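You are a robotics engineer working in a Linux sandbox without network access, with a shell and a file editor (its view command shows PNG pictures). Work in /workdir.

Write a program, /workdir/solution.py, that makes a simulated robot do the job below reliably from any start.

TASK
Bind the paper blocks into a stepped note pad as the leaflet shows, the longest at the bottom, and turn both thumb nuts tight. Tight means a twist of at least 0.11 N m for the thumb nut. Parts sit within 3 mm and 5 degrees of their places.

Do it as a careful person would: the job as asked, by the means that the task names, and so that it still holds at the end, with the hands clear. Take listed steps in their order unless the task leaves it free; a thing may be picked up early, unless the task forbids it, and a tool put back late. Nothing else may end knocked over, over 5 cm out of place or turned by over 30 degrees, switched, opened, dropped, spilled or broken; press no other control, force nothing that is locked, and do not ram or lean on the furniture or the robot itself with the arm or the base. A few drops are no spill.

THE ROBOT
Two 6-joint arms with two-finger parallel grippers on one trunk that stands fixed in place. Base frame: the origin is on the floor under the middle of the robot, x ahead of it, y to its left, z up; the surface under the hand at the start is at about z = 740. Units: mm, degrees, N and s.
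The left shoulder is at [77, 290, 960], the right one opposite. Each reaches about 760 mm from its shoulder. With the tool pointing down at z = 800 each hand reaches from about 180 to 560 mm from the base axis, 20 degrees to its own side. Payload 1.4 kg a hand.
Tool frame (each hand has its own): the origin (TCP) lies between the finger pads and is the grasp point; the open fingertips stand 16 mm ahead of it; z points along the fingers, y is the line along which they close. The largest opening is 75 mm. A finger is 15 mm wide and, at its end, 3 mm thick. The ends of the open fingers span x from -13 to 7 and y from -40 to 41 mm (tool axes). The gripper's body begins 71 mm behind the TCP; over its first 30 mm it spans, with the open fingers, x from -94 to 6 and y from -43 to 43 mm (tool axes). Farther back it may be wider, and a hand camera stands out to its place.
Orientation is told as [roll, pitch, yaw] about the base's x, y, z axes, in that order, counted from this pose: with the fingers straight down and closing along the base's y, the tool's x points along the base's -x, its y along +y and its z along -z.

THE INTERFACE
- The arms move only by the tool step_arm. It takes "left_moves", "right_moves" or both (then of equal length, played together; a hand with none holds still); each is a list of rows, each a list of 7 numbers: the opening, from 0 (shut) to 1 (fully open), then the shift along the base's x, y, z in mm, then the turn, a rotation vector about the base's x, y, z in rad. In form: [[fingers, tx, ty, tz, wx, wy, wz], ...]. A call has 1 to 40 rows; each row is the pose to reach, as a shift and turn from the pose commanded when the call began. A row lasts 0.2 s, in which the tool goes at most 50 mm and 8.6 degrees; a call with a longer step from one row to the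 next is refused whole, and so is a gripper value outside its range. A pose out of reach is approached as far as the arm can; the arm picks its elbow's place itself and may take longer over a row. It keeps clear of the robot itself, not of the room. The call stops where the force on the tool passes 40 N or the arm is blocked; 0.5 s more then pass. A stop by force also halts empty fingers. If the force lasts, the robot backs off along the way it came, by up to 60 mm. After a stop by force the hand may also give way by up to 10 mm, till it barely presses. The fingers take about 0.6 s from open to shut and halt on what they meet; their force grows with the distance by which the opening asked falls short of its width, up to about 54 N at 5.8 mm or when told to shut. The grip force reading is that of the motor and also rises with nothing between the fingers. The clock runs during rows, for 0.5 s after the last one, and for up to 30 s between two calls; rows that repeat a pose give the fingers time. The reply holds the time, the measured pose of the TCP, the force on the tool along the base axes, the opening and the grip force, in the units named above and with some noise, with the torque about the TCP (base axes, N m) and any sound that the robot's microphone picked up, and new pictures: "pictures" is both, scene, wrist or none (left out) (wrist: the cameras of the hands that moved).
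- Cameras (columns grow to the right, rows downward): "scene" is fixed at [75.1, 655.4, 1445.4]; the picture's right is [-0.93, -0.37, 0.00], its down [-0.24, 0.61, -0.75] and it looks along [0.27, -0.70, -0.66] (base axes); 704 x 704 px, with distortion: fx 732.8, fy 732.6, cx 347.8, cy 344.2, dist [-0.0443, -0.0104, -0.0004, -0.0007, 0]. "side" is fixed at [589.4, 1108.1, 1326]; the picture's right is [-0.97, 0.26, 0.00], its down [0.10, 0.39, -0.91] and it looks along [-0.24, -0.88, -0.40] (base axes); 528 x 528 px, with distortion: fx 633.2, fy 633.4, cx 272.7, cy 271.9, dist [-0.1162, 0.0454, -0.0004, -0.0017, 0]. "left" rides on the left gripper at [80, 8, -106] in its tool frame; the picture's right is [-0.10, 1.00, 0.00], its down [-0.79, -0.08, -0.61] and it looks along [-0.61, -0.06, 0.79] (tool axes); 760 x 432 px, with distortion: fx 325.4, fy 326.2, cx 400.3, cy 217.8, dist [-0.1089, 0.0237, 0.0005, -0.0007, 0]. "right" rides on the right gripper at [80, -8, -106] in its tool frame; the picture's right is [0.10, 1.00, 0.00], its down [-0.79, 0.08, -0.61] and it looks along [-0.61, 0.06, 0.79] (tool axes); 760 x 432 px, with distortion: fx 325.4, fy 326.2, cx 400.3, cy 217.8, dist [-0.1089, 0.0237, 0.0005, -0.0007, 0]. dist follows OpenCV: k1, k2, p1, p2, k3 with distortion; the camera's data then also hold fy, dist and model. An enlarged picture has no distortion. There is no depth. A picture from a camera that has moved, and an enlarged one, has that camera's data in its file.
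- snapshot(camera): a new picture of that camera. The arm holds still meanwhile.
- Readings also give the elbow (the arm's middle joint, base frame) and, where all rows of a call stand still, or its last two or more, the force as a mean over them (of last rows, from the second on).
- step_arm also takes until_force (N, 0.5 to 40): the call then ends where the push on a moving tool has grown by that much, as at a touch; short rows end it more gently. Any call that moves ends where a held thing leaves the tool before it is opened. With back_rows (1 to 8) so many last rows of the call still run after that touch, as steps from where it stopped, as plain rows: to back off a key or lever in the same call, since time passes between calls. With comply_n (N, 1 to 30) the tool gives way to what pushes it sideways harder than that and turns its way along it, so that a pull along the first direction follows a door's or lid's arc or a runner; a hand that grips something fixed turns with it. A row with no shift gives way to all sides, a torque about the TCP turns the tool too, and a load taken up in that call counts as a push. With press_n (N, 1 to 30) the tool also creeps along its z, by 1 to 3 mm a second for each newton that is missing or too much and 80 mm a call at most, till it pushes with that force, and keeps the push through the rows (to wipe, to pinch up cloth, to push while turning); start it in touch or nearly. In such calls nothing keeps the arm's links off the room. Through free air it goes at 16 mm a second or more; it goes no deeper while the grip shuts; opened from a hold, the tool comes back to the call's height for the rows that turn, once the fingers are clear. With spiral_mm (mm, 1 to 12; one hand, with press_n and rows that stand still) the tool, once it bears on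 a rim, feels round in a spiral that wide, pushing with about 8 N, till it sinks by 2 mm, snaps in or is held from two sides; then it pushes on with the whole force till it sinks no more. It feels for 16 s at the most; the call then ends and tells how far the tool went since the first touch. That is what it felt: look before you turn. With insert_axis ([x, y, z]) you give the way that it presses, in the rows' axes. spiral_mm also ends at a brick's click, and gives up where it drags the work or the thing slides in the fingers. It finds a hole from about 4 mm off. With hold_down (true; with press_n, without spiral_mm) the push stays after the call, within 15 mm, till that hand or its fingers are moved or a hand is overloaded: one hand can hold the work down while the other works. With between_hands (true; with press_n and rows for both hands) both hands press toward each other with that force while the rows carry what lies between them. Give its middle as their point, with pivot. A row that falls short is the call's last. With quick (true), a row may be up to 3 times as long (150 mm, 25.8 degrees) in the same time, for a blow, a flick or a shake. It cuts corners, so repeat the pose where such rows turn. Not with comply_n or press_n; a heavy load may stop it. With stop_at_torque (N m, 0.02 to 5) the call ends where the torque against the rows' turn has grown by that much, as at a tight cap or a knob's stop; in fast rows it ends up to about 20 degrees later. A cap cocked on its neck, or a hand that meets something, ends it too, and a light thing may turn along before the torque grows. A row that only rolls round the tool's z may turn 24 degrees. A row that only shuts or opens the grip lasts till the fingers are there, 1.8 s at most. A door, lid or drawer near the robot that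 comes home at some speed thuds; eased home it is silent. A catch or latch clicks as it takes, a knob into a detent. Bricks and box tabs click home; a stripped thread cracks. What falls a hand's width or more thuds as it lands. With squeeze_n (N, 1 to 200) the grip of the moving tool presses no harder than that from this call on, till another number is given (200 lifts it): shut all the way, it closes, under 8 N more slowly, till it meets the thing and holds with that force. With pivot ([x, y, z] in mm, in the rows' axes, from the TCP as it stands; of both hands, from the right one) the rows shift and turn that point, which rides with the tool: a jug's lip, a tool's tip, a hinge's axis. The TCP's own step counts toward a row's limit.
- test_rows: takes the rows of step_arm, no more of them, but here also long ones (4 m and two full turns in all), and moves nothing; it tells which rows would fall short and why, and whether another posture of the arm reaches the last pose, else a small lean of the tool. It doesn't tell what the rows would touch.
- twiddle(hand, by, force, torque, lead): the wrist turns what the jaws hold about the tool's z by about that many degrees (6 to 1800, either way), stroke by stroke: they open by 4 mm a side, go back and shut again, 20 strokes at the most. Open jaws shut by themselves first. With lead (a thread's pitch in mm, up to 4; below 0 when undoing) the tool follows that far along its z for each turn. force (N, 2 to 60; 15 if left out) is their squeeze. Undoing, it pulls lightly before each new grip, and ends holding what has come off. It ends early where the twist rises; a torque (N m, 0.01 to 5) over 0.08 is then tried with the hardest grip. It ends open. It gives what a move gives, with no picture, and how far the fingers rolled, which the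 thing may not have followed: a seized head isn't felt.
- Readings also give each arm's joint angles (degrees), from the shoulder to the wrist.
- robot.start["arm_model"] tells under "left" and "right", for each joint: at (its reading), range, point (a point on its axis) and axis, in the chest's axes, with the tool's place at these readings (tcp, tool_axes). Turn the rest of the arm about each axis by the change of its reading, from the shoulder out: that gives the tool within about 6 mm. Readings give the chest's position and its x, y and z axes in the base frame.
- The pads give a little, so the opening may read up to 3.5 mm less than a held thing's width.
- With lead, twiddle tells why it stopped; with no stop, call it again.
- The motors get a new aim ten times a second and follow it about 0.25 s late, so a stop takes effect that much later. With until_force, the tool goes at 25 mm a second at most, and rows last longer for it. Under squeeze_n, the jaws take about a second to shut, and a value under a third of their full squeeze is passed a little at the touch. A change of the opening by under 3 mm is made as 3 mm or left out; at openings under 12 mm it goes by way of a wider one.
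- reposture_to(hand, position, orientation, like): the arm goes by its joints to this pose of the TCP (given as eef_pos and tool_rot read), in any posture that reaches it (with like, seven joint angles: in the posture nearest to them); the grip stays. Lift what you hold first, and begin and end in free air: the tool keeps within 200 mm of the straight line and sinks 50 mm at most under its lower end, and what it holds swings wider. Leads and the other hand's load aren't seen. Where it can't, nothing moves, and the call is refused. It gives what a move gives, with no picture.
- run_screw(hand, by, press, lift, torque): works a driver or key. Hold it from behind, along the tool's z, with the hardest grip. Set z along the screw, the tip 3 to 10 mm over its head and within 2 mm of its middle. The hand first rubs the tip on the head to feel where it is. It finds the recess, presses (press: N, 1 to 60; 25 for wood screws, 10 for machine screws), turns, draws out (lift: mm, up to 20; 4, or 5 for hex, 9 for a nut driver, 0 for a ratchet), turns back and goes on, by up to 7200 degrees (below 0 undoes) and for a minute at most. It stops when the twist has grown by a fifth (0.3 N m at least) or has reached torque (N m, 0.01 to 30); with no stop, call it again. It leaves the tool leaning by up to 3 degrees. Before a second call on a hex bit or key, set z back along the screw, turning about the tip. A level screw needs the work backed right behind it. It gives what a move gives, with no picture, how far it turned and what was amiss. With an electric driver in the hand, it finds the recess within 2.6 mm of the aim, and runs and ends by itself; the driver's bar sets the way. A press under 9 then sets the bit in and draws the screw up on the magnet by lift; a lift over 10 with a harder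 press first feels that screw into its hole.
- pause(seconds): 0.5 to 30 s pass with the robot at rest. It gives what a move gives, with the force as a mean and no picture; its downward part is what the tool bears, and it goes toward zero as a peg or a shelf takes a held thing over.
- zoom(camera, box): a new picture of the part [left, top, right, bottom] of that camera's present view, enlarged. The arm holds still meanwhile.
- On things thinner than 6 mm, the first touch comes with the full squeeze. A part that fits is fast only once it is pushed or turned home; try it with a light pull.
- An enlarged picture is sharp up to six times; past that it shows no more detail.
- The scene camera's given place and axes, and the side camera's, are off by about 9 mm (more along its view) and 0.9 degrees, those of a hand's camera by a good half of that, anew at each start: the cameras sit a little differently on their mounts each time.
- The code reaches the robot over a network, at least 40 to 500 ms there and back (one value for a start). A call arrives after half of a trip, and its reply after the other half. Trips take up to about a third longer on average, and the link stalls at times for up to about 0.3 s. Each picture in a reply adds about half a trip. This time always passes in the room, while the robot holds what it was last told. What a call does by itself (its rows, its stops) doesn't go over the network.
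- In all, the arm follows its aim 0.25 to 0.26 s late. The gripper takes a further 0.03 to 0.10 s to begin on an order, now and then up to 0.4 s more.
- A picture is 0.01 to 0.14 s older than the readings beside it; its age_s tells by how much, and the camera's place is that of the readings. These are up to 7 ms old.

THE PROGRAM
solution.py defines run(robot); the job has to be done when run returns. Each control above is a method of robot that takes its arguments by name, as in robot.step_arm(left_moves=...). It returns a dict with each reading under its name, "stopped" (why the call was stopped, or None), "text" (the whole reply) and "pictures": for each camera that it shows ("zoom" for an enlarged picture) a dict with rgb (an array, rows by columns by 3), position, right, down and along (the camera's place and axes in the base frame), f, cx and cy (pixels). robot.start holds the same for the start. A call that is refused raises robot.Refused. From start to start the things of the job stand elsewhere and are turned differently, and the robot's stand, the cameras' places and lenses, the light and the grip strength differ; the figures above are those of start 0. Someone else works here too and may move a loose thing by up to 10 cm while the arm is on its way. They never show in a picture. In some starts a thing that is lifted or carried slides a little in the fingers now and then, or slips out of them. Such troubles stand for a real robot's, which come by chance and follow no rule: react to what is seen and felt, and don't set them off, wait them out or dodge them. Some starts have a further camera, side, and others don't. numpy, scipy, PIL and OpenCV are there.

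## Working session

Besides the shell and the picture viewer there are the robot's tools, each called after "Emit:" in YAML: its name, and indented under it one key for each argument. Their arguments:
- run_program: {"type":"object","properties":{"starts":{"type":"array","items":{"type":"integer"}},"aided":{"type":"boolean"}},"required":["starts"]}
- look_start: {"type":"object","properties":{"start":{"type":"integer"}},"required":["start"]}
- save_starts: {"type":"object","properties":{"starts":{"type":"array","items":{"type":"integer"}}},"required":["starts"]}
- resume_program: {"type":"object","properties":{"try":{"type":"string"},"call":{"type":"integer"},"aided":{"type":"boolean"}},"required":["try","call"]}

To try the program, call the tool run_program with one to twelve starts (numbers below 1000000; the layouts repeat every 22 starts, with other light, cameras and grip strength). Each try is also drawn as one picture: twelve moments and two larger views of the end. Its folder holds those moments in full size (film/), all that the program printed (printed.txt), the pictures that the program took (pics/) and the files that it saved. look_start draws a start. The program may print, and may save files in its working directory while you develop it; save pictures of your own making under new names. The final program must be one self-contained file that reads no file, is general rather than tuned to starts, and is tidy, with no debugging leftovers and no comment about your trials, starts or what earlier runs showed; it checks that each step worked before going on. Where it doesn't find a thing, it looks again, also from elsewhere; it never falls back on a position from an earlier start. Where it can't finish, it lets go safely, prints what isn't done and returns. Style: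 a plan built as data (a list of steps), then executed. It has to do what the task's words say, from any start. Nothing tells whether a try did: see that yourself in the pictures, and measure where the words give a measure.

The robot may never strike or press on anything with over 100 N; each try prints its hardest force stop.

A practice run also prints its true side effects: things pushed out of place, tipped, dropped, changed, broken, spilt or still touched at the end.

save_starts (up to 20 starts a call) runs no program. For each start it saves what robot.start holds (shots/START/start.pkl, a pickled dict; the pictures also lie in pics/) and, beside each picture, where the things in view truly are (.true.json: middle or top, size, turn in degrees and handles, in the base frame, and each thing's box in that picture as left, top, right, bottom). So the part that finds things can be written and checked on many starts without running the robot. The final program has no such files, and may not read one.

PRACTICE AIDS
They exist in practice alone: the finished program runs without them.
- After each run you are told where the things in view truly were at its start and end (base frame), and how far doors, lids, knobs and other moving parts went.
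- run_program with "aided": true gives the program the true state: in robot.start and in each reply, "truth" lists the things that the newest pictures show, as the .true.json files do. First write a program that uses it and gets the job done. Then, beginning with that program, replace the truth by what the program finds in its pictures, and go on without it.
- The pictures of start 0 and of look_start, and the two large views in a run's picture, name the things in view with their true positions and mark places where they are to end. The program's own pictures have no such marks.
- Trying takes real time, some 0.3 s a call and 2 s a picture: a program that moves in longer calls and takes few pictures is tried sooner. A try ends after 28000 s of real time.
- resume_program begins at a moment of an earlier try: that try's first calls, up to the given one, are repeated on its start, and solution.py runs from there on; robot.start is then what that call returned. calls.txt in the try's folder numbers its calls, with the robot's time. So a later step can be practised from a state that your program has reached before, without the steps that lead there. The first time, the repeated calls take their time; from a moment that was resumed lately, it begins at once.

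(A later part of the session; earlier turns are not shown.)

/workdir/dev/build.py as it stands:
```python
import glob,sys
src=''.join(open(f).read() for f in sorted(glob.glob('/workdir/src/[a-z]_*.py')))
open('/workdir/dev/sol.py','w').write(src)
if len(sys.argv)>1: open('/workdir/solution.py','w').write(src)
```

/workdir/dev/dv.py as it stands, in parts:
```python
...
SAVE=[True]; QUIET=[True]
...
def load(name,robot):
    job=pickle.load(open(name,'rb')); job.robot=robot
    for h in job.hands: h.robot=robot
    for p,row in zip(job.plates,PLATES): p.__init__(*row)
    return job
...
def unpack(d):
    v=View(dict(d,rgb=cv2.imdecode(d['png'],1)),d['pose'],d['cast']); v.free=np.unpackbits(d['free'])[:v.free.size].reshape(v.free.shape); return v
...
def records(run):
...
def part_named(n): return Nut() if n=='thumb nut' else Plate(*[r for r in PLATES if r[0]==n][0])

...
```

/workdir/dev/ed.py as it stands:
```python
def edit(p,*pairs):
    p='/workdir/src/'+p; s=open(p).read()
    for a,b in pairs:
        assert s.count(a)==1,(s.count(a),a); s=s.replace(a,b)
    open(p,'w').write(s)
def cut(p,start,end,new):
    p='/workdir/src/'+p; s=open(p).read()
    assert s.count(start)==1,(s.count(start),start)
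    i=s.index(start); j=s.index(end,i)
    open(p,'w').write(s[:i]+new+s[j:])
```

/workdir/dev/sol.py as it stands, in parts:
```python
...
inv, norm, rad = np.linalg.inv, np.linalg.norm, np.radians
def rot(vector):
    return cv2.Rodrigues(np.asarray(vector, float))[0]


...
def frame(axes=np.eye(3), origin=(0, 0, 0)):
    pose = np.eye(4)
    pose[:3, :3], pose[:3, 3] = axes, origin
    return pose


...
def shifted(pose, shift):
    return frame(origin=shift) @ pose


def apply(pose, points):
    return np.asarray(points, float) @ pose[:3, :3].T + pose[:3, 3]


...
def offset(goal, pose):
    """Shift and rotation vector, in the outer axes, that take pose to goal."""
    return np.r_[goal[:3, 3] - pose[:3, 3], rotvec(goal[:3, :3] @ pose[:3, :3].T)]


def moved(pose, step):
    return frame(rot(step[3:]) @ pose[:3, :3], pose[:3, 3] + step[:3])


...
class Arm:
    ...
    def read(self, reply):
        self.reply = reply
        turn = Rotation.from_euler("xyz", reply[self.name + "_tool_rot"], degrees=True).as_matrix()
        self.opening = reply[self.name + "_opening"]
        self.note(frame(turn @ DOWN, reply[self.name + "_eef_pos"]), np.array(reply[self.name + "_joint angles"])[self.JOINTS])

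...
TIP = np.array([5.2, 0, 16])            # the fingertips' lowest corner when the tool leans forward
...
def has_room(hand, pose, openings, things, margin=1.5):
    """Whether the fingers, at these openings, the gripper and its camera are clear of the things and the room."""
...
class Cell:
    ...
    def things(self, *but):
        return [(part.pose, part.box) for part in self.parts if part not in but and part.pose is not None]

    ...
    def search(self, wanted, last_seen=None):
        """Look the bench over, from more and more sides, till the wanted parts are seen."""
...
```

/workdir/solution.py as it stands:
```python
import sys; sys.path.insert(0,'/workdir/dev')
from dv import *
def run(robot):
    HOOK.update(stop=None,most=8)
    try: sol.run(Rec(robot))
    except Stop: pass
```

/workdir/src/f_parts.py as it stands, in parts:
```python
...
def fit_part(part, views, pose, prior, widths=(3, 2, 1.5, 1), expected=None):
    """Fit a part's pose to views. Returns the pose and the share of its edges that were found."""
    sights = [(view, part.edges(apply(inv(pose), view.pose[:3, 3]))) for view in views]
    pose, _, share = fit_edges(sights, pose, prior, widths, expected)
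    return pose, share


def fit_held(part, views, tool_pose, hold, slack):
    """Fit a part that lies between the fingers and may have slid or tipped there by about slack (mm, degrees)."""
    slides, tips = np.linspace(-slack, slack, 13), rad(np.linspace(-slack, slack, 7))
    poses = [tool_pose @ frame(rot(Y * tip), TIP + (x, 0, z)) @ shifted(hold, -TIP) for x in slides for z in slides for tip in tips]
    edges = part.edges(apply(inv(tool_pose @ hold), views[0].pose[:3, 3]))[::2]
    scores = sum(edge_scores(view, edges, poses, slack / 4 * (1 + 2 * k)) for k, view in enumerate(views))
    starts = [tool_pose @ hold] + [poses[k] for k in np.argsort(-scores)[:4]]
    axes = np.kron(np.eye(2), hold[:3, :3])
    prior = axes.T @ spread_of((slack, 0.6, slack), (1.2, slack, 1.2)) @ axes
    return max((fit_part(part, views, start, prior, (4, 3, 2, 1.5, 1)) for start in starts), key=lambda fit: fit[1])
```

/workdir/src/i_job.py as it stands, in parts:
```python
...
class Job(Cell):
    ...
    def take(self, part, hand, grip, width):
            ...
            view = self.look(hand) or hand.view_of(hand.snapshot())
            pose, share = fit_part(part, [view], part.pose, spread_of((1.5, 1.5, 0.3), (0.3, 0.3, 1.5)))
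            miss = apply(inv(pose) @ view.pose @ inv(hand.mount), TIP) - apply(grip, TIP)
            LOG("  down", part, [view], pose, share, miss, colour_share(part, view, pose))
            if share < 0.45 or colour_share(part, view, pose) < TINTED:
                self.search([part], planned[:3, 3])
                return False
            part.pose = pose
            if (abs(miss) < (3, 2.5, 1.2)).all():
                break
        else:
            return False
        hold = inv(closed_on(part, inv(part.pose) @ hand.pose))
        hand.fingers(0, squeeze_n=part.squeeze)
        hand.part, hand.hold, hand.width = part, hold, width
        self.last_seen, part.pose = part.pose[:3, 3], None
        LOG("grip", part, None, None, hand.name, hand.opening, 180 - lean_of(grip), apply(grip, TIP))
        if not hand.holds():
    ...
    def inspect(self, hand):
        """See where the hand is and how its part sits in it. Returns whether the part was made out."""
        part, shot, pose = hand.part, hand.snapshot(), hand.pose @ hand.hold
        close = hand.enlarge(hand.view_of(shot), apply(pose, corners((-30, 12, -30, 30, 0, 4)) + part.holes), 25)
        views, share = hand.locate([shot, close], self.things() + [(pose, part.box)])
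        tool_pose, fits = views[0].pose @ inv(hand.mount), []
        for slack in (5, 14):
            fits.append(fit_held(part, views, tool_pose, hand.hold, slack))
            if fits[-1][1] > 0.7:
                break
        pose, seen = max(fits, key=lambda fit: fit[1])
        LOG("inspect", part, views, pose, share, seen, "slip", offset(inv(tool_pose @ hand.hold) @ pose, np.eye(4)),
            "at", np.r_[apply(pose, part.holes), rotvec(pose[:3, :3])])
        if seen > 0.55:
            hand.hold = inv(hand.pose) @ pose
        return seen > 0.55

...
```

View /tmp/a.jpg

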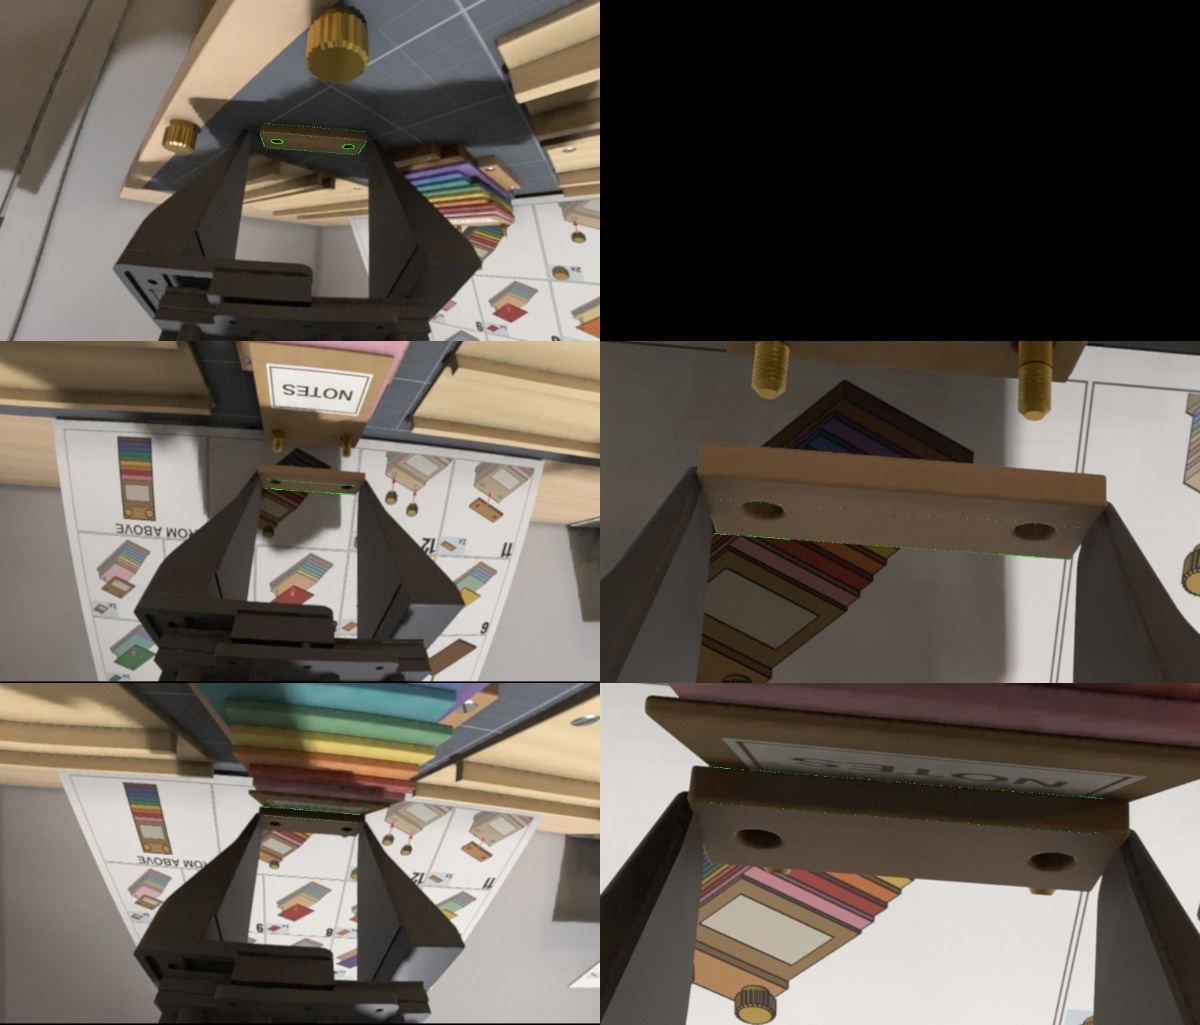

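View /tmp/b.jpg

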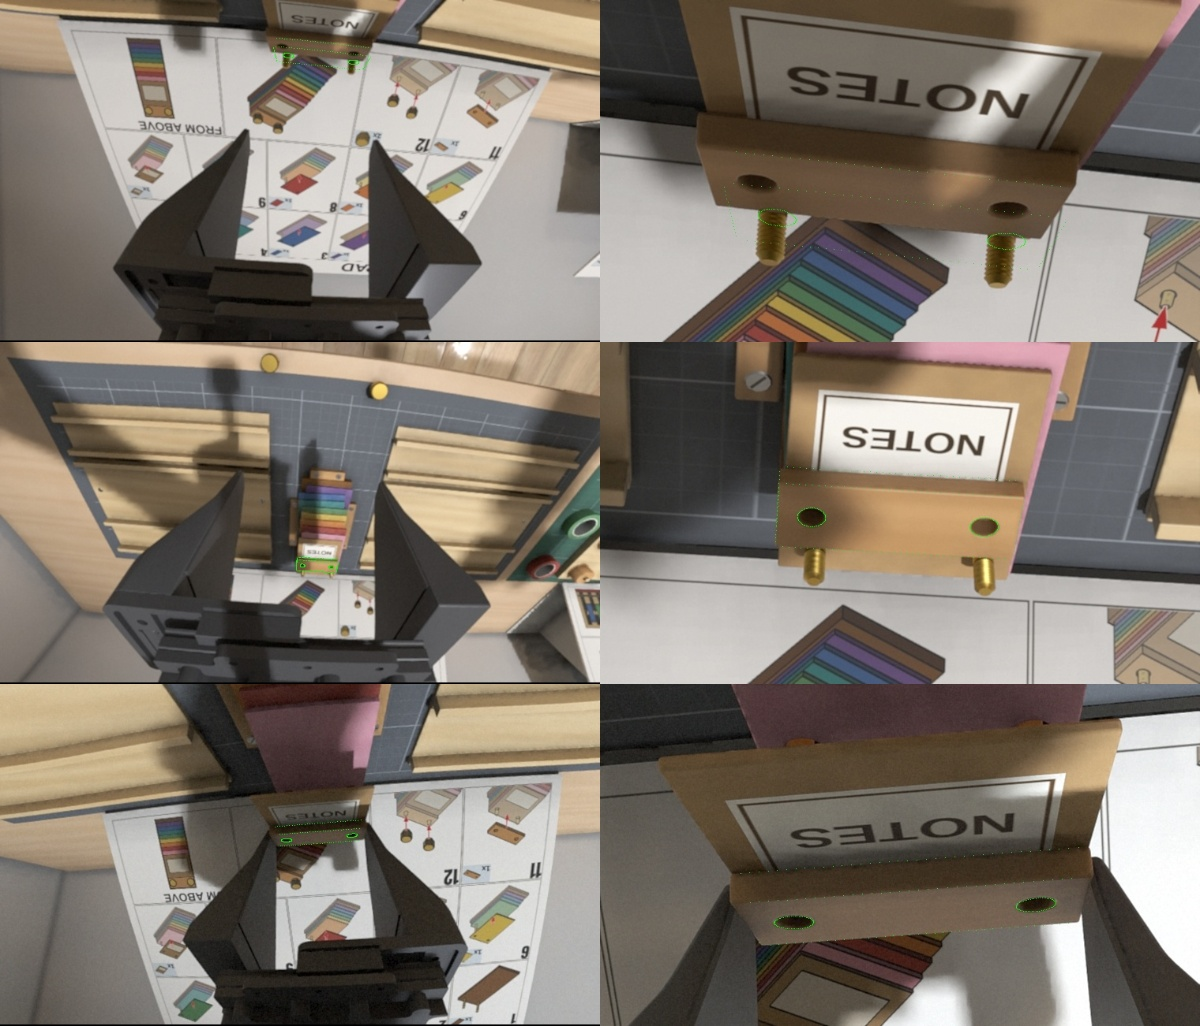

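```bash
cd /workdir/dev; cat > slips.py <<'E'
import glob,re,sys,numpy as np
n=0; sh=[]
for d in sorted(sum([glob.glob('/workdir/runs/%s*'%a) for a in sys.argv[1:]],[])):
    try: L=open(d+'/log.txt').read().split('\n')
    except OSError: continue
    for l in L:
        if l.startswith('inspect'):
            n+=1
            s=np.array(re.search(r'slip \[(.*?)\]',l).group(1).split(),float)
            seen=float(l.split('slip')[0].split()[-1]); sh.append(seen)
            if abs(s).max()>2.5 or seen<0.6: print(d.split('/')[-1],l[:170])
print(n,np.percentile(sh,[0,1,5,25,50,75,100]))
E
python3 slips.py 039 040 043
```

```text
039_start47 inspect #22 pink p 0.64 0.54 slip [  5.8   2.8 -17.3  -2.3   4.6   1.7] at [61.3  1.7 39.7 -2.1  4.5  1.5]
039_start47 inspect #23 pink p 0.71 0.70 slip [13.2  3.9 -9.4 -4.  12.9  1. ] at [73.   3.  58.  -4.  12.8  1.1]
039_start69 inspect #18 pink p 0.62 0.52 slip [ -7.7  -0.5 -11.6   0.    5.7   1. ] at [51.6 -1.1 43.9 -0.   5.8  1.2]
039_start69 inspect #19 pink p 0.69 0.80 slip [ 8.4  2.6 -8.  -3.4 11.9  1.1] at [67.7  2.8 60.3 -3.2 11.3  1.3]
040_start50 inspect #57 red pa 0.72 0.70 slip [ 4.9  0.2  4.9 -0.5  0.8 -0. ] at [65.6  4.1 65.  -0.5  0.3  0.6]
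040_start52 inspect #33 teal p 0.72 0.75 slip [ 0.3  0.  -3.1 -0.1  2.8  0. ] at [57.2  1.3 54.4 -0.1  2.9  0.2]
040_start52 inspect #34 teal p 0.69 0.71 slip [ 0.   0.  -3.3 -0.   3.8 -0.1] at [59.2 -0.4 45.6  0.5  3.1  0.2]
040_start52 inspect #58 red pa 0.65 0.74 slip [ 1.4 -0.3  5.2 -0.  -0.2 -0. ] at [60.  -3.5 63.7 -0.3 -0.5 -0.1]
040_start53 inspect #22 purple 0.63 0.76 slip [-0.8 -0.  -3.5 -1.5 -0.4 -0.4] at [57.8 -1.9 56.3 -1.7 -0.3 -0.4]
040_start55 inspect #26 blue p 0.69 0.83 slip [-0.7 -0.1  3.6 -0.1 -0.3  0.3] at [53.   1.2 59.7 -0.5 -0.3  0.8]
040_start55 inspect #49 yellow 0.69 0.81 slip [ 1.2  0.   3.   0.1 -0.1  0.5] at [60.   3.  63.2 -0.  -0.3  0.6]
040_start57 inspect #40 teal p 0.64 0.83 slip [-0.6  0.  -5.   0.1 -1.1 -0.2] at [57.4  1.2 55.3  0.1 -1.1 -0.2]
040_start58 inspect #74 front  0.58 0.74 slip [1.  0.  0.1 0.2 3.8 0.2] at [57.9 -1.6 59.4  0.1  3.7 -0.2]
040_start59 inspect #100 thumb  0.67 0.71 slip [ 0.7 -0.2  1.2  0.7 -5.9 -0.1] at [ 60.2 -21.6  59.7   2.5  -5.1  41.1]
040_start60 inspect #22 purple 0.71 0.81 slip [ 0.2  0.   2.7  0.2 -0.2  0. ] at [56.8 -0.7 60.8  0.4  0.1 -0.4]
040_start60 inspect #47 bindin 0.72 0.71 slip [ 0.5 -0.1  1.1 -1.2 -5.7  1.2] at [-119.1   20.7   23.6   -1.    -5.4    1.4]
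040_start61 inspect #51 yellow 0.58 0.79 slip [ 1.5  0.1  2.7 -0.1 -0.4  0.5] at [58.4  1.7 62.4  0.1 -0.2  0.9]
040_start91 inspect #28 blue p 0.60 0.82 slip [ 0.4 -0.1 -3.7  0.1 -1.3  0.2] at [59.6 -1.7 57.3  0.1 -1.1  0.1]
040_start91 inspect #41 green  0.72 0.78 slip [ 0.8 -0.1  2.7  0.3 -0.2  0. ] at [59.5 -0.3 62.6  0.8 -0.4  0. ]
040_start91 inspect #69 pink p 0.64 0.78 slip [ 0.8 -0.3  3.6  0.4 -0.3  0.6] at [-89.7 100.   36.6   0.5   0.    0.5]
040_start91 inspect #79 front  0.69 0.71 slip [ 1.  -0.1  2.9  0.3  0.1  0.2] at [62.3 -0.9 66.5  0.4  0.  -0.1]
040_start91 inspect #91 thumb  0.69 0.71 slip [-0.2 -0.1  1.3  0.2 -5.9  0. ] at [58.6 19.  59.9  2.3 -5.5 50.4]
040_start91 inspect #95 thumb  0.68 0.72 slip [ 0.6 -0.1  2.   0.1 -5.6  0. ] at [60.5 18.4 60.7  2.3 -4.8 50.7]
040_start91 inspect #99 thumb  0.69 0.73 slip [-0.  -0.   1.6  0.3 -6.   0. ] at [59.5 19.3 61.7  2.5 -5.5 50.9]
040_start91 inspect #103 thumb  0.70 0.71 slip [ 0.3 -0.1  3.1  0.  -5.9  0. ] at [58.  20.2 64.8  2.6 -5.4 50.7]
043_start111 inspect #21 purple 0.73 0.79 slip [ 1.1 -0.1  3.1 -0.  -0.1 -0.3] at [57.7 -0.9 60.9  0.2  0.4 -0.6]
043_start111 inspect #54 orange 0.71 0.77 slip [ 2.8  0.   0.2  0.   0.9 -0.6] at [62.7  1.8 61.4  0.2  0.4 -0.5]
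043_start111 inspect #78 bindin 0.64 0.74 slip [-11.4   0.   -0.6   0.3 -20.6  -0.1] at [  72.     1.2   59.1  -31.8   -0.2 -177.1]
043_start111 inspect #79 bindin 0.62 0.76 slip [-2.6 -0.  -0.  -0.2 -0.1  0. ] at [ 60.5  -1.3  52.8  -1.1  -1.3 180. ]
043_start111 inspect #80 bindin 0.57 0.79 slip [-2.  -0.1 -9.3  0.  -5.1  0. ] at [  59.6   -0.9   31.4   -9.2   -0.6 -179.4]
043_start113 inspect #18 purple 0.62 0.82 slip [ 0.1 -0.1  3.8  0.1 -0.1  0.4] at [58.2  1.4 64.1  0.  -0.6  0. ]
043_start113 inspect #76 pink p 0.60 0.76 slip [ 4.  -0.8  2.8 -0.2 -0.3 -1.1] at [-86.8  98.2  37.8  -0.3  -0.4  -1.3]
043_start114 inspect #63 orange 0.75 0.77 slip [ 4.   0.1 -0.2 -0.1  1.  -0.3] at [62.1  1.6 58.8  0.   1.1 -0.5]
043_start114 inspect #69 red pa 0.73 0.77 slip [ 2.9  0.1 -0.1  0.2  1.  -0.4] at [62.2 -0.5 60.   0.   0.9 -0.4]
043_start115 inspect #67 pink p 0.73 0.77 slip [ 0.6  0.1 -3.2 -0.3  4.4 -0.2] at [58.1 -1.7 52.2 -0.5  4.5 -0.5]
043_start115 inspect #68 pink p 0.70 0.73 slip [ 0.5  0.  -1.1 -0.   2.6 -0. ] at [59.7  1.  51.9 -0.2  1.8 -0. ]
043_start116 inspect #27 blue p 0.66 0.74 slip [-0.5  0.1 -2.7 -0.1  4.1 -0. ] at [59.6  1.3 53.  -0.4  4.   0.4]
043_start116 inspect #66 pink p 0.72 0.80 slip [ 1.4  0.1 -2.2  0.2  2.9 -0.3] at [58.4 -2.  54.5  0.3  3.  -0.7]
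043_start116 inspect #79 bindin 0.69 0.73 slip [ 0.  -1.  -2.7 -1.1 -0.6  0.1] at [-130.3  -20.7   19.1   -0.9   -0.7   30.2]
043_start120 inspect #50 orange 0.72 0.80 slip [ 4.1  0.1 -0.1  0.   0.9 -0. ] at [64.   1.7 60.7 -0.1  0.7 -0. ]
043_start122 inspect #36 bindin 0.73 0.75 slip [ 0.  -3.2 -0.3 -1.3  0.1  0.4] at [-119.2   17.9   18.1   -1.3    0.4    0.5]
043_start122 inspect #57 orange 0.74 0.75 slip [ 2.6  0.1  0.5 -0.   0.8 -0. ] at [59.3  2.9 59.9  0.4  1.  -0. ]
043_start122 inspect #71 pink p 0.69 0.75 slip [ 0.1 -0.  -2.1  0.1 -3.3 -0. ] at [59.3  0.6 40.5  0.2 -2.9  0.1]
043_start122 inspect #102 thumb  0.62 0.77 slip [ 2.6 -0.1 -1.1 -0.9 -0.   0. ] at [ 62.2 -16.5  58.8  -0.8  -0.5  45.1]
043_start129 inspect #23 purple 0.61 0.78 slip [-0.9  0.1 -2.  -0.7 -3.3 -0.5] at [58.3 -0.5 60.   0.  -3.4 -0.7]
043_start129 inspect #29 blue p 0.67 0.78 slip [ 4.1  0.2 -0.1 -0.4  0.5  0.6] at [63.9  1.1 59.7 -0.4  0.7  0.9]
043_start129 inspect #60 red pa 0.71 0.77 slip [ 1.6  0.2  3.6 -0.3 -0.3 -0.3] at [61.4  1.6 62.8 -0.3 -0.2  0. ]
043_start130 inspect #60 red pa 0.71 0.79 slip [ 2.9 -0.1  1.3 -0.1  0.7  0.1] at [60.8  1.2 61.7 -0.3  0.5  0.4]
043_start130 inspect #66 pink p 0.74 0.77 slip [ 1.  -0.  -1.4  0.2  4.5 -0.8] at [59.8 -1.8 54.9  0.3  4.5 -0.9]
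852 [0.52 0.68 0.7  0.75 0.78 0.8  0.84]
```

```bash
cd /workdir/dev; cat > e1.py <<'E'
from ed import *
edit('f_parts.py',('''def fit_held(part, views, tool_pose, hold, slack):
    """Fit a part that lies between the fingers and may have slid or tipped there by about slack (mm, degrees)."""
''','''def fit_held(part, views, tool_pose, hold, slack):
    """Fit a part that lies between the fingers and may have slid or tipped there by about slack (mm, degrees).

    Returns the pose and the share of its edges that were found, less a toll for having moved.
    """
    def fit(start):
        pose, share = fit_part(part, views, start, prior, (4, 3, 2, 1.5, 1))
        slip = offset(pose, tool_pose @ hold)
        return pose, share - 0.005 * (norm(slip[:3]) + np.degrees(norm(slip[3:])))

'''),('''    return max((fit_part(part, views, start, prior, (4, 3, 2, 1.5, 1)) for start in starts), key=lambda fit: fit[1])''',
'''    return max(map(fit, starts), key=lambda found: found[1])'''))
E
python3 e1.py; python3 build.py; cat > t1.py <<'E'
from dv import *
SAVE[0]=False
import multiprocessing as mp
def insp(part,views,tp,hold):
    fits=[]
    for slack in (5,14):
        fits.append(fit_held(part,views,tp,hold,slack))
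        if fits[-1][1]>0.65: break
    return max(fits,key=lambda f:f[1])
def one(d):
    job=pickle.load(open(d+'/job02.pkl','rb')); out=[]
    rng=np.random.default_rng(0); log=open(d+'/log.txt').read().split('\n')
    seenn=set()
    for run,n,tag,name,vs,pose,a in records(os.path.basename(d)):
        if tag!='inspect' or run!=os.path.basename(d): continue
        if name in seenn or name not in ('binding bar','thumb nut','front cover','teal paper block'): continue
        seenn.add(name)
        k=[i for i,l in enumerate(log) if l.startswith('inspect #%d '%n)][0]
        hn=[l for l in log[:k] if l.startswith('grip')][-1]; hand=job.hands[0 if ' left ' in hn else 1]
        part=part_named(name); views=[unpack(v) for v in vs]
        tp=views[0].pose@inv(hand.mount); slip=a[3]
        prev=pose@inv(moved(np.eye(4),slip)); hold=inv(tp)@prev
        p0,s0=insp(part,views,tp,hold)
        res=[]
        for t in range(4):
            v=rng.uniform(-1,1,3)*(5,4,6)
            h2=frame(rot(Y*rad(v[2])),TIP+(v[0],0,v[1]))@shifted(inv(tp)@p0,-TIP)
            p,s=insp(part,views,tp,h2); res.append('%.2f/%.1f'%(s,norm(apply(p,part.holes)-apply(p0,part.holes))))
        out.append('%s #%d %s %.2f d %.1f | %s'%(run,n,name[:6],s0,norm((p0-pose)[:3,3]),' '.join(res)))
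    return out
with mp.Pool(2) as P:
    for o in P.imap(one,sorted(glob.glob('/workdir/runs/043*'))): print('\n'.join(o),flush=True)
E
time python3 t1.py
```

```text
043_start111 #34 teal p 0.81 d 0.0 | 0.76/0.0 0.75/0.0 0.79/0.0 0.75/0.0
043_start111 #72 front  0.70 d 0.0 | 0.67/0.0 0.68/0.0 0.66/0.0 0.67/0.0
043_start111 #78 bindin 0.70 d 11.6 | 0.67/0.0 0.67/0.0 0.67/0.1 0.69/0.1
043_start113 #30 teal p 0.82 d 0.0 | 0.78/0.0 0.77/0.0 0.81/0.0 0.77/0.0
043_start113 #85 front  0.70 d 0.1 | 0.66/0.1 0.68/0.1 0.66/0.0 0.67/0.2
043_start113 #91 bindin 0.75 d 0.0 | 0.73/0.0 0.73/0.0 0.73/0.0 0.74/0.0
043_start113 #97 thumb  0.77 d 0.1 | 0.73/0.0 0.76/0.0 0.78/0.1 0.74/0.0
043_start114 #35 teal p 0.71 d 0.0 | 0.68/0.0 0.67/0.0 0.71/0.0 0.67/0.0
043_start114 #60 bindin 0.80 d 0.0 | 0.78/0.0 0.79/0.0 0.78/0.1 0.79/0.0
043_start114 #83 front  0.72 d 0.0 | 0.69/0.0 0.69/0.0 0.69/0.0 0.71/0.4
043_start114 #99 thumb  0.79 d 0.1 | 0.76/0.0 0.78/0.0 0.79/0.0 0.77/0.0
043_start115 #36 teal p 0.75 d 0.0 | 0.72/0.0 0.70/0.0 0.75/0.0 0.70/0.0
043_start115 #74 front  0.72 d 0.0 | 0.68/0.0 0.69/0.0 0.68/0.0 0.69/0.0
043_start115 #81 bindin 0.72 d 0.1 | 0.69/0.0 0.69/0.2 0.70/0.2 0.71/0.2
043_start115 #88 thumb  0.83 d 0.0 | 0.80/0.1 0.82/0.1 0.82/0.1 0.81/0.0
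043_start116 #34 teal p 0.70 d 0.0 | 0.66/0.0 0.65/0.0 0.69/0.0 0.66/0.0
043_start116 #72 front  0.70 d 0.0 | 0.67/0.0 0.68/0.0 0.67/0.0 0.68/0.0
043_start116 #79 bindin 0.73 d 0.7 | 0.71/0.0 0.72/0.2 0.72/0.0 0.73/0.3
043_start116 #88 thumb  0.79 d 0.1 | 0.76/0.1 0.78/0.0 0.78/0.1 0.77/0.0
043_start117 #38 teal p 0.78 d 0.0 | 0.74/0.0 0.73/0.0 0.77/0.0 0.73/0.0
043_start117 #76 front  0.70 d 0.1 | 0.69/0.1 0.70/0.1 0.66/0.0 0.68/0.0
043_start117 #82 bindin 0.73 d 0.0 | 0.70/0.0 0.70/0.1 0.70/0.1 0.71/0.1
043_start117 #88 thumb  0.81 d 0.0 | 0.77/0.0 0.79/0.1 0.80/0.0 0.78/0.1
043_start118 #32 teal p 0.77 d 0.0 | 0.73/0.0 0.73/0.0 0.77/0.0 0.72/0.0
043_start118 #70 front  0.75 d 0.0 | 0.72/0.0 0.73/0.0 0.71/0.0 0.73/0.0
043_start118 #76 bindin 0.75 d 0.1 | 0.73/0.1 0.73/0.0 0.73/0.0 0.74/0.0
043_start118 #82 thumb  0.73 d 0.0 | 0.70/0.1 0.72/0.1 0.73/0.1 0.71/0.1
043_start120 #32 teal p 0.69 d 0.0 | 0.66/0.0 0.65/0.0 0.69/0.0 0.65/0.0
043_start120 #69 front  0.75 d 0.0 | 0.72/0.0 0.73/0.0 0.71/0.0 0.73/0.0
043_start120 #75 bindin 0.71 d 0.1 | 0.69/0.1 0.69/0.1 0.69/0.0 0.71/0.0
043_start120 #84 thumb  0.82 d 0.0 | 0.78/0.0 0.81/0.1 0.81/0.1 0.79/0.1
043_start122 #36 bindin 0.72 d 0.6 | 0.71/0.1 0.69/0.2 0.74/0.0 0.70/0.2
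043_start122 #39 teal p 0.77 d 0.0 | 0.75/0.0 0.75/0.0 0.74/0.0 0.75/0.0
043_start122 #75 front  0.70 d 0.0 | 0.66/0.0 0.65/0.0 0.66/0.0 0.67/0.0
043_start122 #91 thumb  0.81 d 0.1 | 0.76/0.1 0.79/0.0 0.79/0.0 0.78/0.0
043_start129 #35 teal p 0.79 d 0.0 | 0.74/0.0 0.74/0.0 0.78/0.0 0.75/0.0
043_start129 #73 front  0.73 d 0.0 | 0.70/0.0 0.71/0.0 0.69/0.0 0.71/0.0
043_start129 #79 bindin 0.82 d 0.1 | 0.79/0.0 0.79/0.0 0.80/0.1 0.81/0.0
043_start129 #85 thumb  0.80 d 0.0 | 0.76/0.0 0.78/0.1 0.78/0.1 0.77/0.0
043_start130 #31 teal p 0.80 d 0.0 | 0.76/0.0 0.75/0.0 0.79/0.0 0.75/0.0
043_start130 #76 front  0.74 d 0.0 | 0.70/0.0 0.71/0.0 0.69/0.0 0.71/0.0
043_start130 #82 bindin 0.74 d 0.2 | 0.71/0.2 0.71/0.4 0.72/0.1 0.72/0.2
043_start130 #88 thumb  0.82 d 0.0 | 0.79/0.0 0.82/0.1 0.81/0.1 0.80/0.1
043_start131 #34 teal p 0.78 d 0.0 | 0.75/0.0 0.74/0.0 0.78/0.0 0.74/0.0
043_start131 #70 front  0.72 d 0.0 | 0.68/0.0 0.69/0.0 0.68/0.0 0.70/0.0
043_start131 #77 bindin 0.71 d 0.1 | 0.69/0.2 0.69/0.2 0.70/0.2 0.70/0.2
043_start131 #83 thumb  0.83 d 0.1 | 0.80/0.0 0.82/0.0 0.82/0.1 0.81/0.0
real	0m38.302s
user	1m12.347s
sys	0m0.790s
```

```bash
cd /workdir/dev; cat > e2.py <<'E'
from ed import *
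edit('i_job.py',('''            if (abs(miss) < (3, 2.5, 1.2)).all():
                break''','''            if (abs(miss) < (3, 2.5, 1.2)).all() and has_room(hand, shifted(pose @ grip, Z * miss[2]), [width], self.things(part)):
                break'''),
('''            if fits[-1][1] > 0.7:''','''            if fits[-1][1] > 0.65:'''),
('''        if seen > 0.55:
            hand.hold = inv(hand.pose) @ pose
        return seen > 0.55''','''        if seen > 0.53:
            hand.hold = inv(hand.pose) @ pose
        return seen > 0.53'''))
E
python3 e2.py; python3 build.py; for s in 111 117 129 115; do echo $s; grep -E "^(seated|grip)|^inspect" ../runs/043_start$s/log.txt | head -25 | sed 's/slip \[[^]]*\]//' | cut -c1-130; done
```

```text
111
grip  purple left 55.40 18.00 [-28.    0.   -4.5]
inspect #21 purple 0.73 0.79  at [57.7 -0.9 60.9  0.2  0.4 -0.6]
inspect #22 purple 0.71 0.79  at [59.5  0.5 54.7 -0.2 -0.9  0.1]
inspect #23 purple 0.67 0.77  at [59.1  0.6 41.5  0.8  0.4  0.2]
seated #24 purple 0.75 0.93 [ 0.   0.6  0.1  0.  -0.2  0. ]
grip  blue p right 55.40 24.00 [-8.   0.  -4.5]
inspect #27 blue p 0.67 0.79  at [59.1  1.3 59.4 -0.  -0.1  0.2]
inspect #28 blue p 0.66 0.80  at [58.7 -2.2 53.6  0.7 -0.4 -0.1]
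inspect #29 blue p 0.66 0.79  at [60.3 -0.1 44.8  0.2  0.  -0. ]
inspect #30 blue p 0.65 0.81  at [59.7 -0.1 41.5 -0.1  0.5 -0. ]
seated #31 blue p 0.78 0.83 [-0.1 -0.5 -0.1 -0.  -0.5 -0.1]
grip  teal p right 55.10 24.00 [-12.    0.   -4.5]
inspect #34 teal p 0.67 0.81  at [58.3  0.3 60.9 -0.3 -0.1  0.1]
inspect #35 teal p 0.68 0.80  at [58.5 -1.2 52.6  0.4 -0.5  0.1]
inspect #36 teal p 0.68 0.78  at [59.  -0.5 41.8 -0.4  0.6  0.1]
seated #37 teal p 0.80 0.85 [-0.2 -0.5  0.1 -0.1 -0.6 -0.1]
grip  green  left 55.40 24.00 [-12.    0.   -4.5]
inspect #41 green  0.71 0.77  at [57.5  0.5 59.9 -0.   0.1 -0.1]
inspect #42 green  0.68 0.77  at [59.5  0.5 52.9 -0.  -0.7  0.2]
inspect #43 green  0.69 0.75  at [59.1  0.6 40.9  1.   0.3  0.3]
seated #44 green  0.79 0.80 [ 0.5  0.7  0.3 -0.  -0.4 -0.4]
grip  yellow right 55.40 27.00 [-4.   0.  -4.5]
inspect #47 yellow 0.72 0.80  at [57.1  2.1 63.1 -0.1  0.1  0.5]
inspect #48 yellow 0.70 0.80  at [59.6 -1.2 51.7  0.4 -0.8 -0.4]
inspect #49 yellow 0.69 0.80  at [60.2 -0.8 44.8 -0.5 -0.  -0.4]
117
grip  purple left 55.40 15.00 [-4.   0.  -4.5]
inspect #26 purple 0.71 0.77  at [57.2 -2.6 61.6  0.4 -0.  -0.4]
inspect #27 purple 0.70 0.78  at [60.5  1.3 53.3 -0.5 -0.8  0.2]
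inspect #28 purple 0.66 0.79  at [59.4  0.8 41.1  0.3  0.7 -0.1]
seated #29 purple 0.79 0.87 [-0.5  1.3  0.   0.1 -0.5 -0.2]
grip  blue p right 55.20 36.00 [-4.   0.  -4.5]
inspect #32 blue p 0.71 0.69  at [57.8  1.4 59.  -0.1  0.1  0.8]
inspect #33 blue p 0.70 0.69  at [60.5 -0.3 54.6  0.2 -0.  -0.3]
inspect #34 blue p 0.64 0.66  at [59.3  0.  41.7 -0.8  0.8 -0.4]
seated #35 blue p 0.71 0.84 [0.4 0.2 1.1 0.2 1.1 0.4]
grip  teal p left 55.40 33.00 [-8.   0.  -4.5]
inspect #38 teal p 0.71 0.78  at [59.5 -1.5 62.6  0.2 -0.3 -0.6]
inspect #39 teal p 0.67 0.77  at [59.1  0.5 52.2 -0.5 -0.4 -0. ]
inspect #40 teal p 0.64 0.75  at [59.1  0.8 41.3  0.4  0.9  0.1]
seated #41 teal p 0.80 0.84 [-0.4  0.7  0.1 -0.  -0.3 -0. ]
grip  green  left 55.70 15.00 [-8.   0.  -4.5]
inspect #44 green  0.63 0.75  at [59.5 -1.8 61.7 -0.  -0.2 -0.2]
inspect #45 green  0.73 0.77  at [58.8 -0.7 53.5 -0.3 -0.4  0.1]
inspect #46 green  0.72 0.79  at [59.   1.  40.9  0.3  0.7  0.2]
seated #47 green  0.73 0.62 [-0.3  1.3  0.3 -0.1 -0.6 -0.3]
grip  yellow right 55.20 36.00 [-12.    0.   -4.5]
inspect #50 yellow 0.71 0.79  at [58.   0.1 61.9 -0.1  0.   0.5]
inspect #51 yellow 0.69 0.77  at [59.8  1.8 55.8  1.  -0.8 -0. ]
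inspect #52 yellow 0.66 0.78  at [59.6 -0.  40.3  0.   0.4 -0.3]
seated #53 yellow 0.81 0.91 [ 0.6  0.6 -0.1 -0.  -0.4  0.1]
129
grip  purple left 55.20 21.00 [-4.   0.  -4.5]
inspect #23 purple 0.61 0.78  at [58.3 -0.5 60.   0.  -3.4 -0.7]
inspect #24 purple 0.65 0.75  at [59.3  0.7 52.3 -0.2 -0.9  0.2]
inspect #25 purple 0.66 0.78  at [59.   0.1 40.7  0.4  0.5  0.1]
seated #26 purple 0.79 0.71 [-0.   1.6 -0.2  0.1 -0.5 -0.3]
grip  blue p right 55.20 36.00 [-28.    0.   -4.5]
inspect #29 blue p 0.67 0.78  at [63.9  1.1 59.7 -0.4  0.7  0.9]
inspect #30 blue p 0.62 0.80  at [58.6 -1.  52.1  0.4 -0.6 -0.1]
inspect #31 blue p 0.63 0.81  at [59.8 -0.4 41.6 -0.8  0.4 -0.2]
seated #32 blue p 0.81 0.85 [-0.3 -0.6 -0.  -0.  -0.2 -0. ]
grip  teal p left 55.20 36.00 [-28.    0.   -4.5]
inspect #35 teal p 0.68 0.80  at [59.2 -1.1 61.3  0.3 -0.8 -0.8]
inspect #36 teal p 0.65 0.82  at [59.3 -0.5 53.8 -0.5 -0.7 -0. ]
inspect #37 teal p 0.60 0.80  at [59.7 -0.5 42.2  0.3  0.6  0. ]
seated #38 teal p 0.74 0.71 [-0.4  0.2  0.1  0.1 -0.3  0. ]
grip  green  left 55.20 24.00 [-4.   0.  -4.5]
inspect #41 green  0.69 0.78  at [57.6 -1.8 60.7  0.1 -0.1 -0.7]
inspect #42 green  0.68 0.78  at [59.5 -0.4 52.6 -0.6 -1.1  0.3]
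inspect #43 green  0.68 0.78  at [59.4 -0.4 41.4  0.1  0.1  0.3]
seated #44 green  0.78 0.52 [-0.4 -0.1  0.6 -0.1  0.1 -0.1]
grip  yellow right 55.20 36.00 [-16.    0.   -4.5]
inspect #48 yellow 0.72 0.81  at [53.5  1.9 53.4 -0.3  0.1  0.1]
inspect #49 yellow 0.72 0.82  at [59.6 -1.5 55.7  0.5 -0.8 -0.2]
inspect #50 yellow 0.70 0.82  at [59.2 -0.  41.6 -0.5 -0.1 -0.1]
seated #51 yellow 0.83 0.80 [-0.1 -0.6 -0.   0.  -0.4 -0. ]
115
grip  purple left 55.40 24.00 [-4.   0.  -4.5]
inspect #23 purple 0.66 0.79  at [57.7 -1.6 60.2 -0.1  0.1  0. ]
inspect #24 purple 0.66 0.78  at [59.1  1.8 53.8 -0.3 -1.  -0. ]
inspect #25 purple 0.64 0.78  at [59.7  1.  41.8  0.4  0.1 -0.2]
seated #26 purple 0.80 0.83 [ 0.3  0.8 -0.1  0.  -0.3 -0.3]
grip  blue p right 55.40 36.00 [-28.    0.   -4.5]
inspect #30 blue p 0.66 0.79  at [60.2  0.6 59.9 -0.6 -0.8  0.7]
inspect #31 blue p 0.67 0.80  at [58.6 -0.4 52.8  0.4 -0.2  0.3]
inspect #32 blue p 0.66 0.79  at [59.4  0.2 43.3 -0.1  0.6 -0. ]
seated #33 blue p 0.80 0.83 [ 0.2  0.2 -0.1 -0.  -0.3 -0.1]
grip  teal p right 55.40 36.00 [-8.   0.  -4.5]
inspect #36 teal p 0.70 0.77  at [58.4  1.9 59.5  0.  -0.6  0.4]
inspect #37 teal p 0.68 0.74  at [60.1 -0.6 54.2  0.5 -0.3 -0. ]
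inspect #38 teal p 0.69 0.75  at [59.8 -0.8 42.1 -0.4  0.9 -0.1]
seated #39 teal p 0.82 0.81 [ 0.7  0.1 -0.2 -0.  -0.4 -0. ]
grip  green  left 55.40 24.00 [-24.    0.   -4.5]
inspect #42 green  0.71 0.80  at [59.4 -0.9 62.   0.  -0.1 -0.6]
inspect #43 green  0.69 0.82  at [59.4  0.7 53.6 -0.2 -0.8 -0. ]
inspect #44 green  0.67 0.80  at [59.9  0.8 44.5  0.6  0.2  0.1]
inspect #45 green  0.65 0.80  at [60.   0.9 40.6  0.9  0.7  0.1]
seated #46 green  0.79 0.68 [-0.4  0.4  0.4 -0.  -0.2 -0.2]
grip  yellow right 55.40 36.00 [-16.    0.   -4.5]
inspect #49 yellow 0.71 0.77  at [57.1  1.3 59.6 -0.1 -0.1  0.2]
inspect #50 yellow 0.72 0.76  at [58.8 -0.8 53.7  0.6 -0.9 -0.2]
inspect #51 yellow 0.71 0.80  at [59.8 -0.2 43.1 -0.3  0.  -0.3]
```

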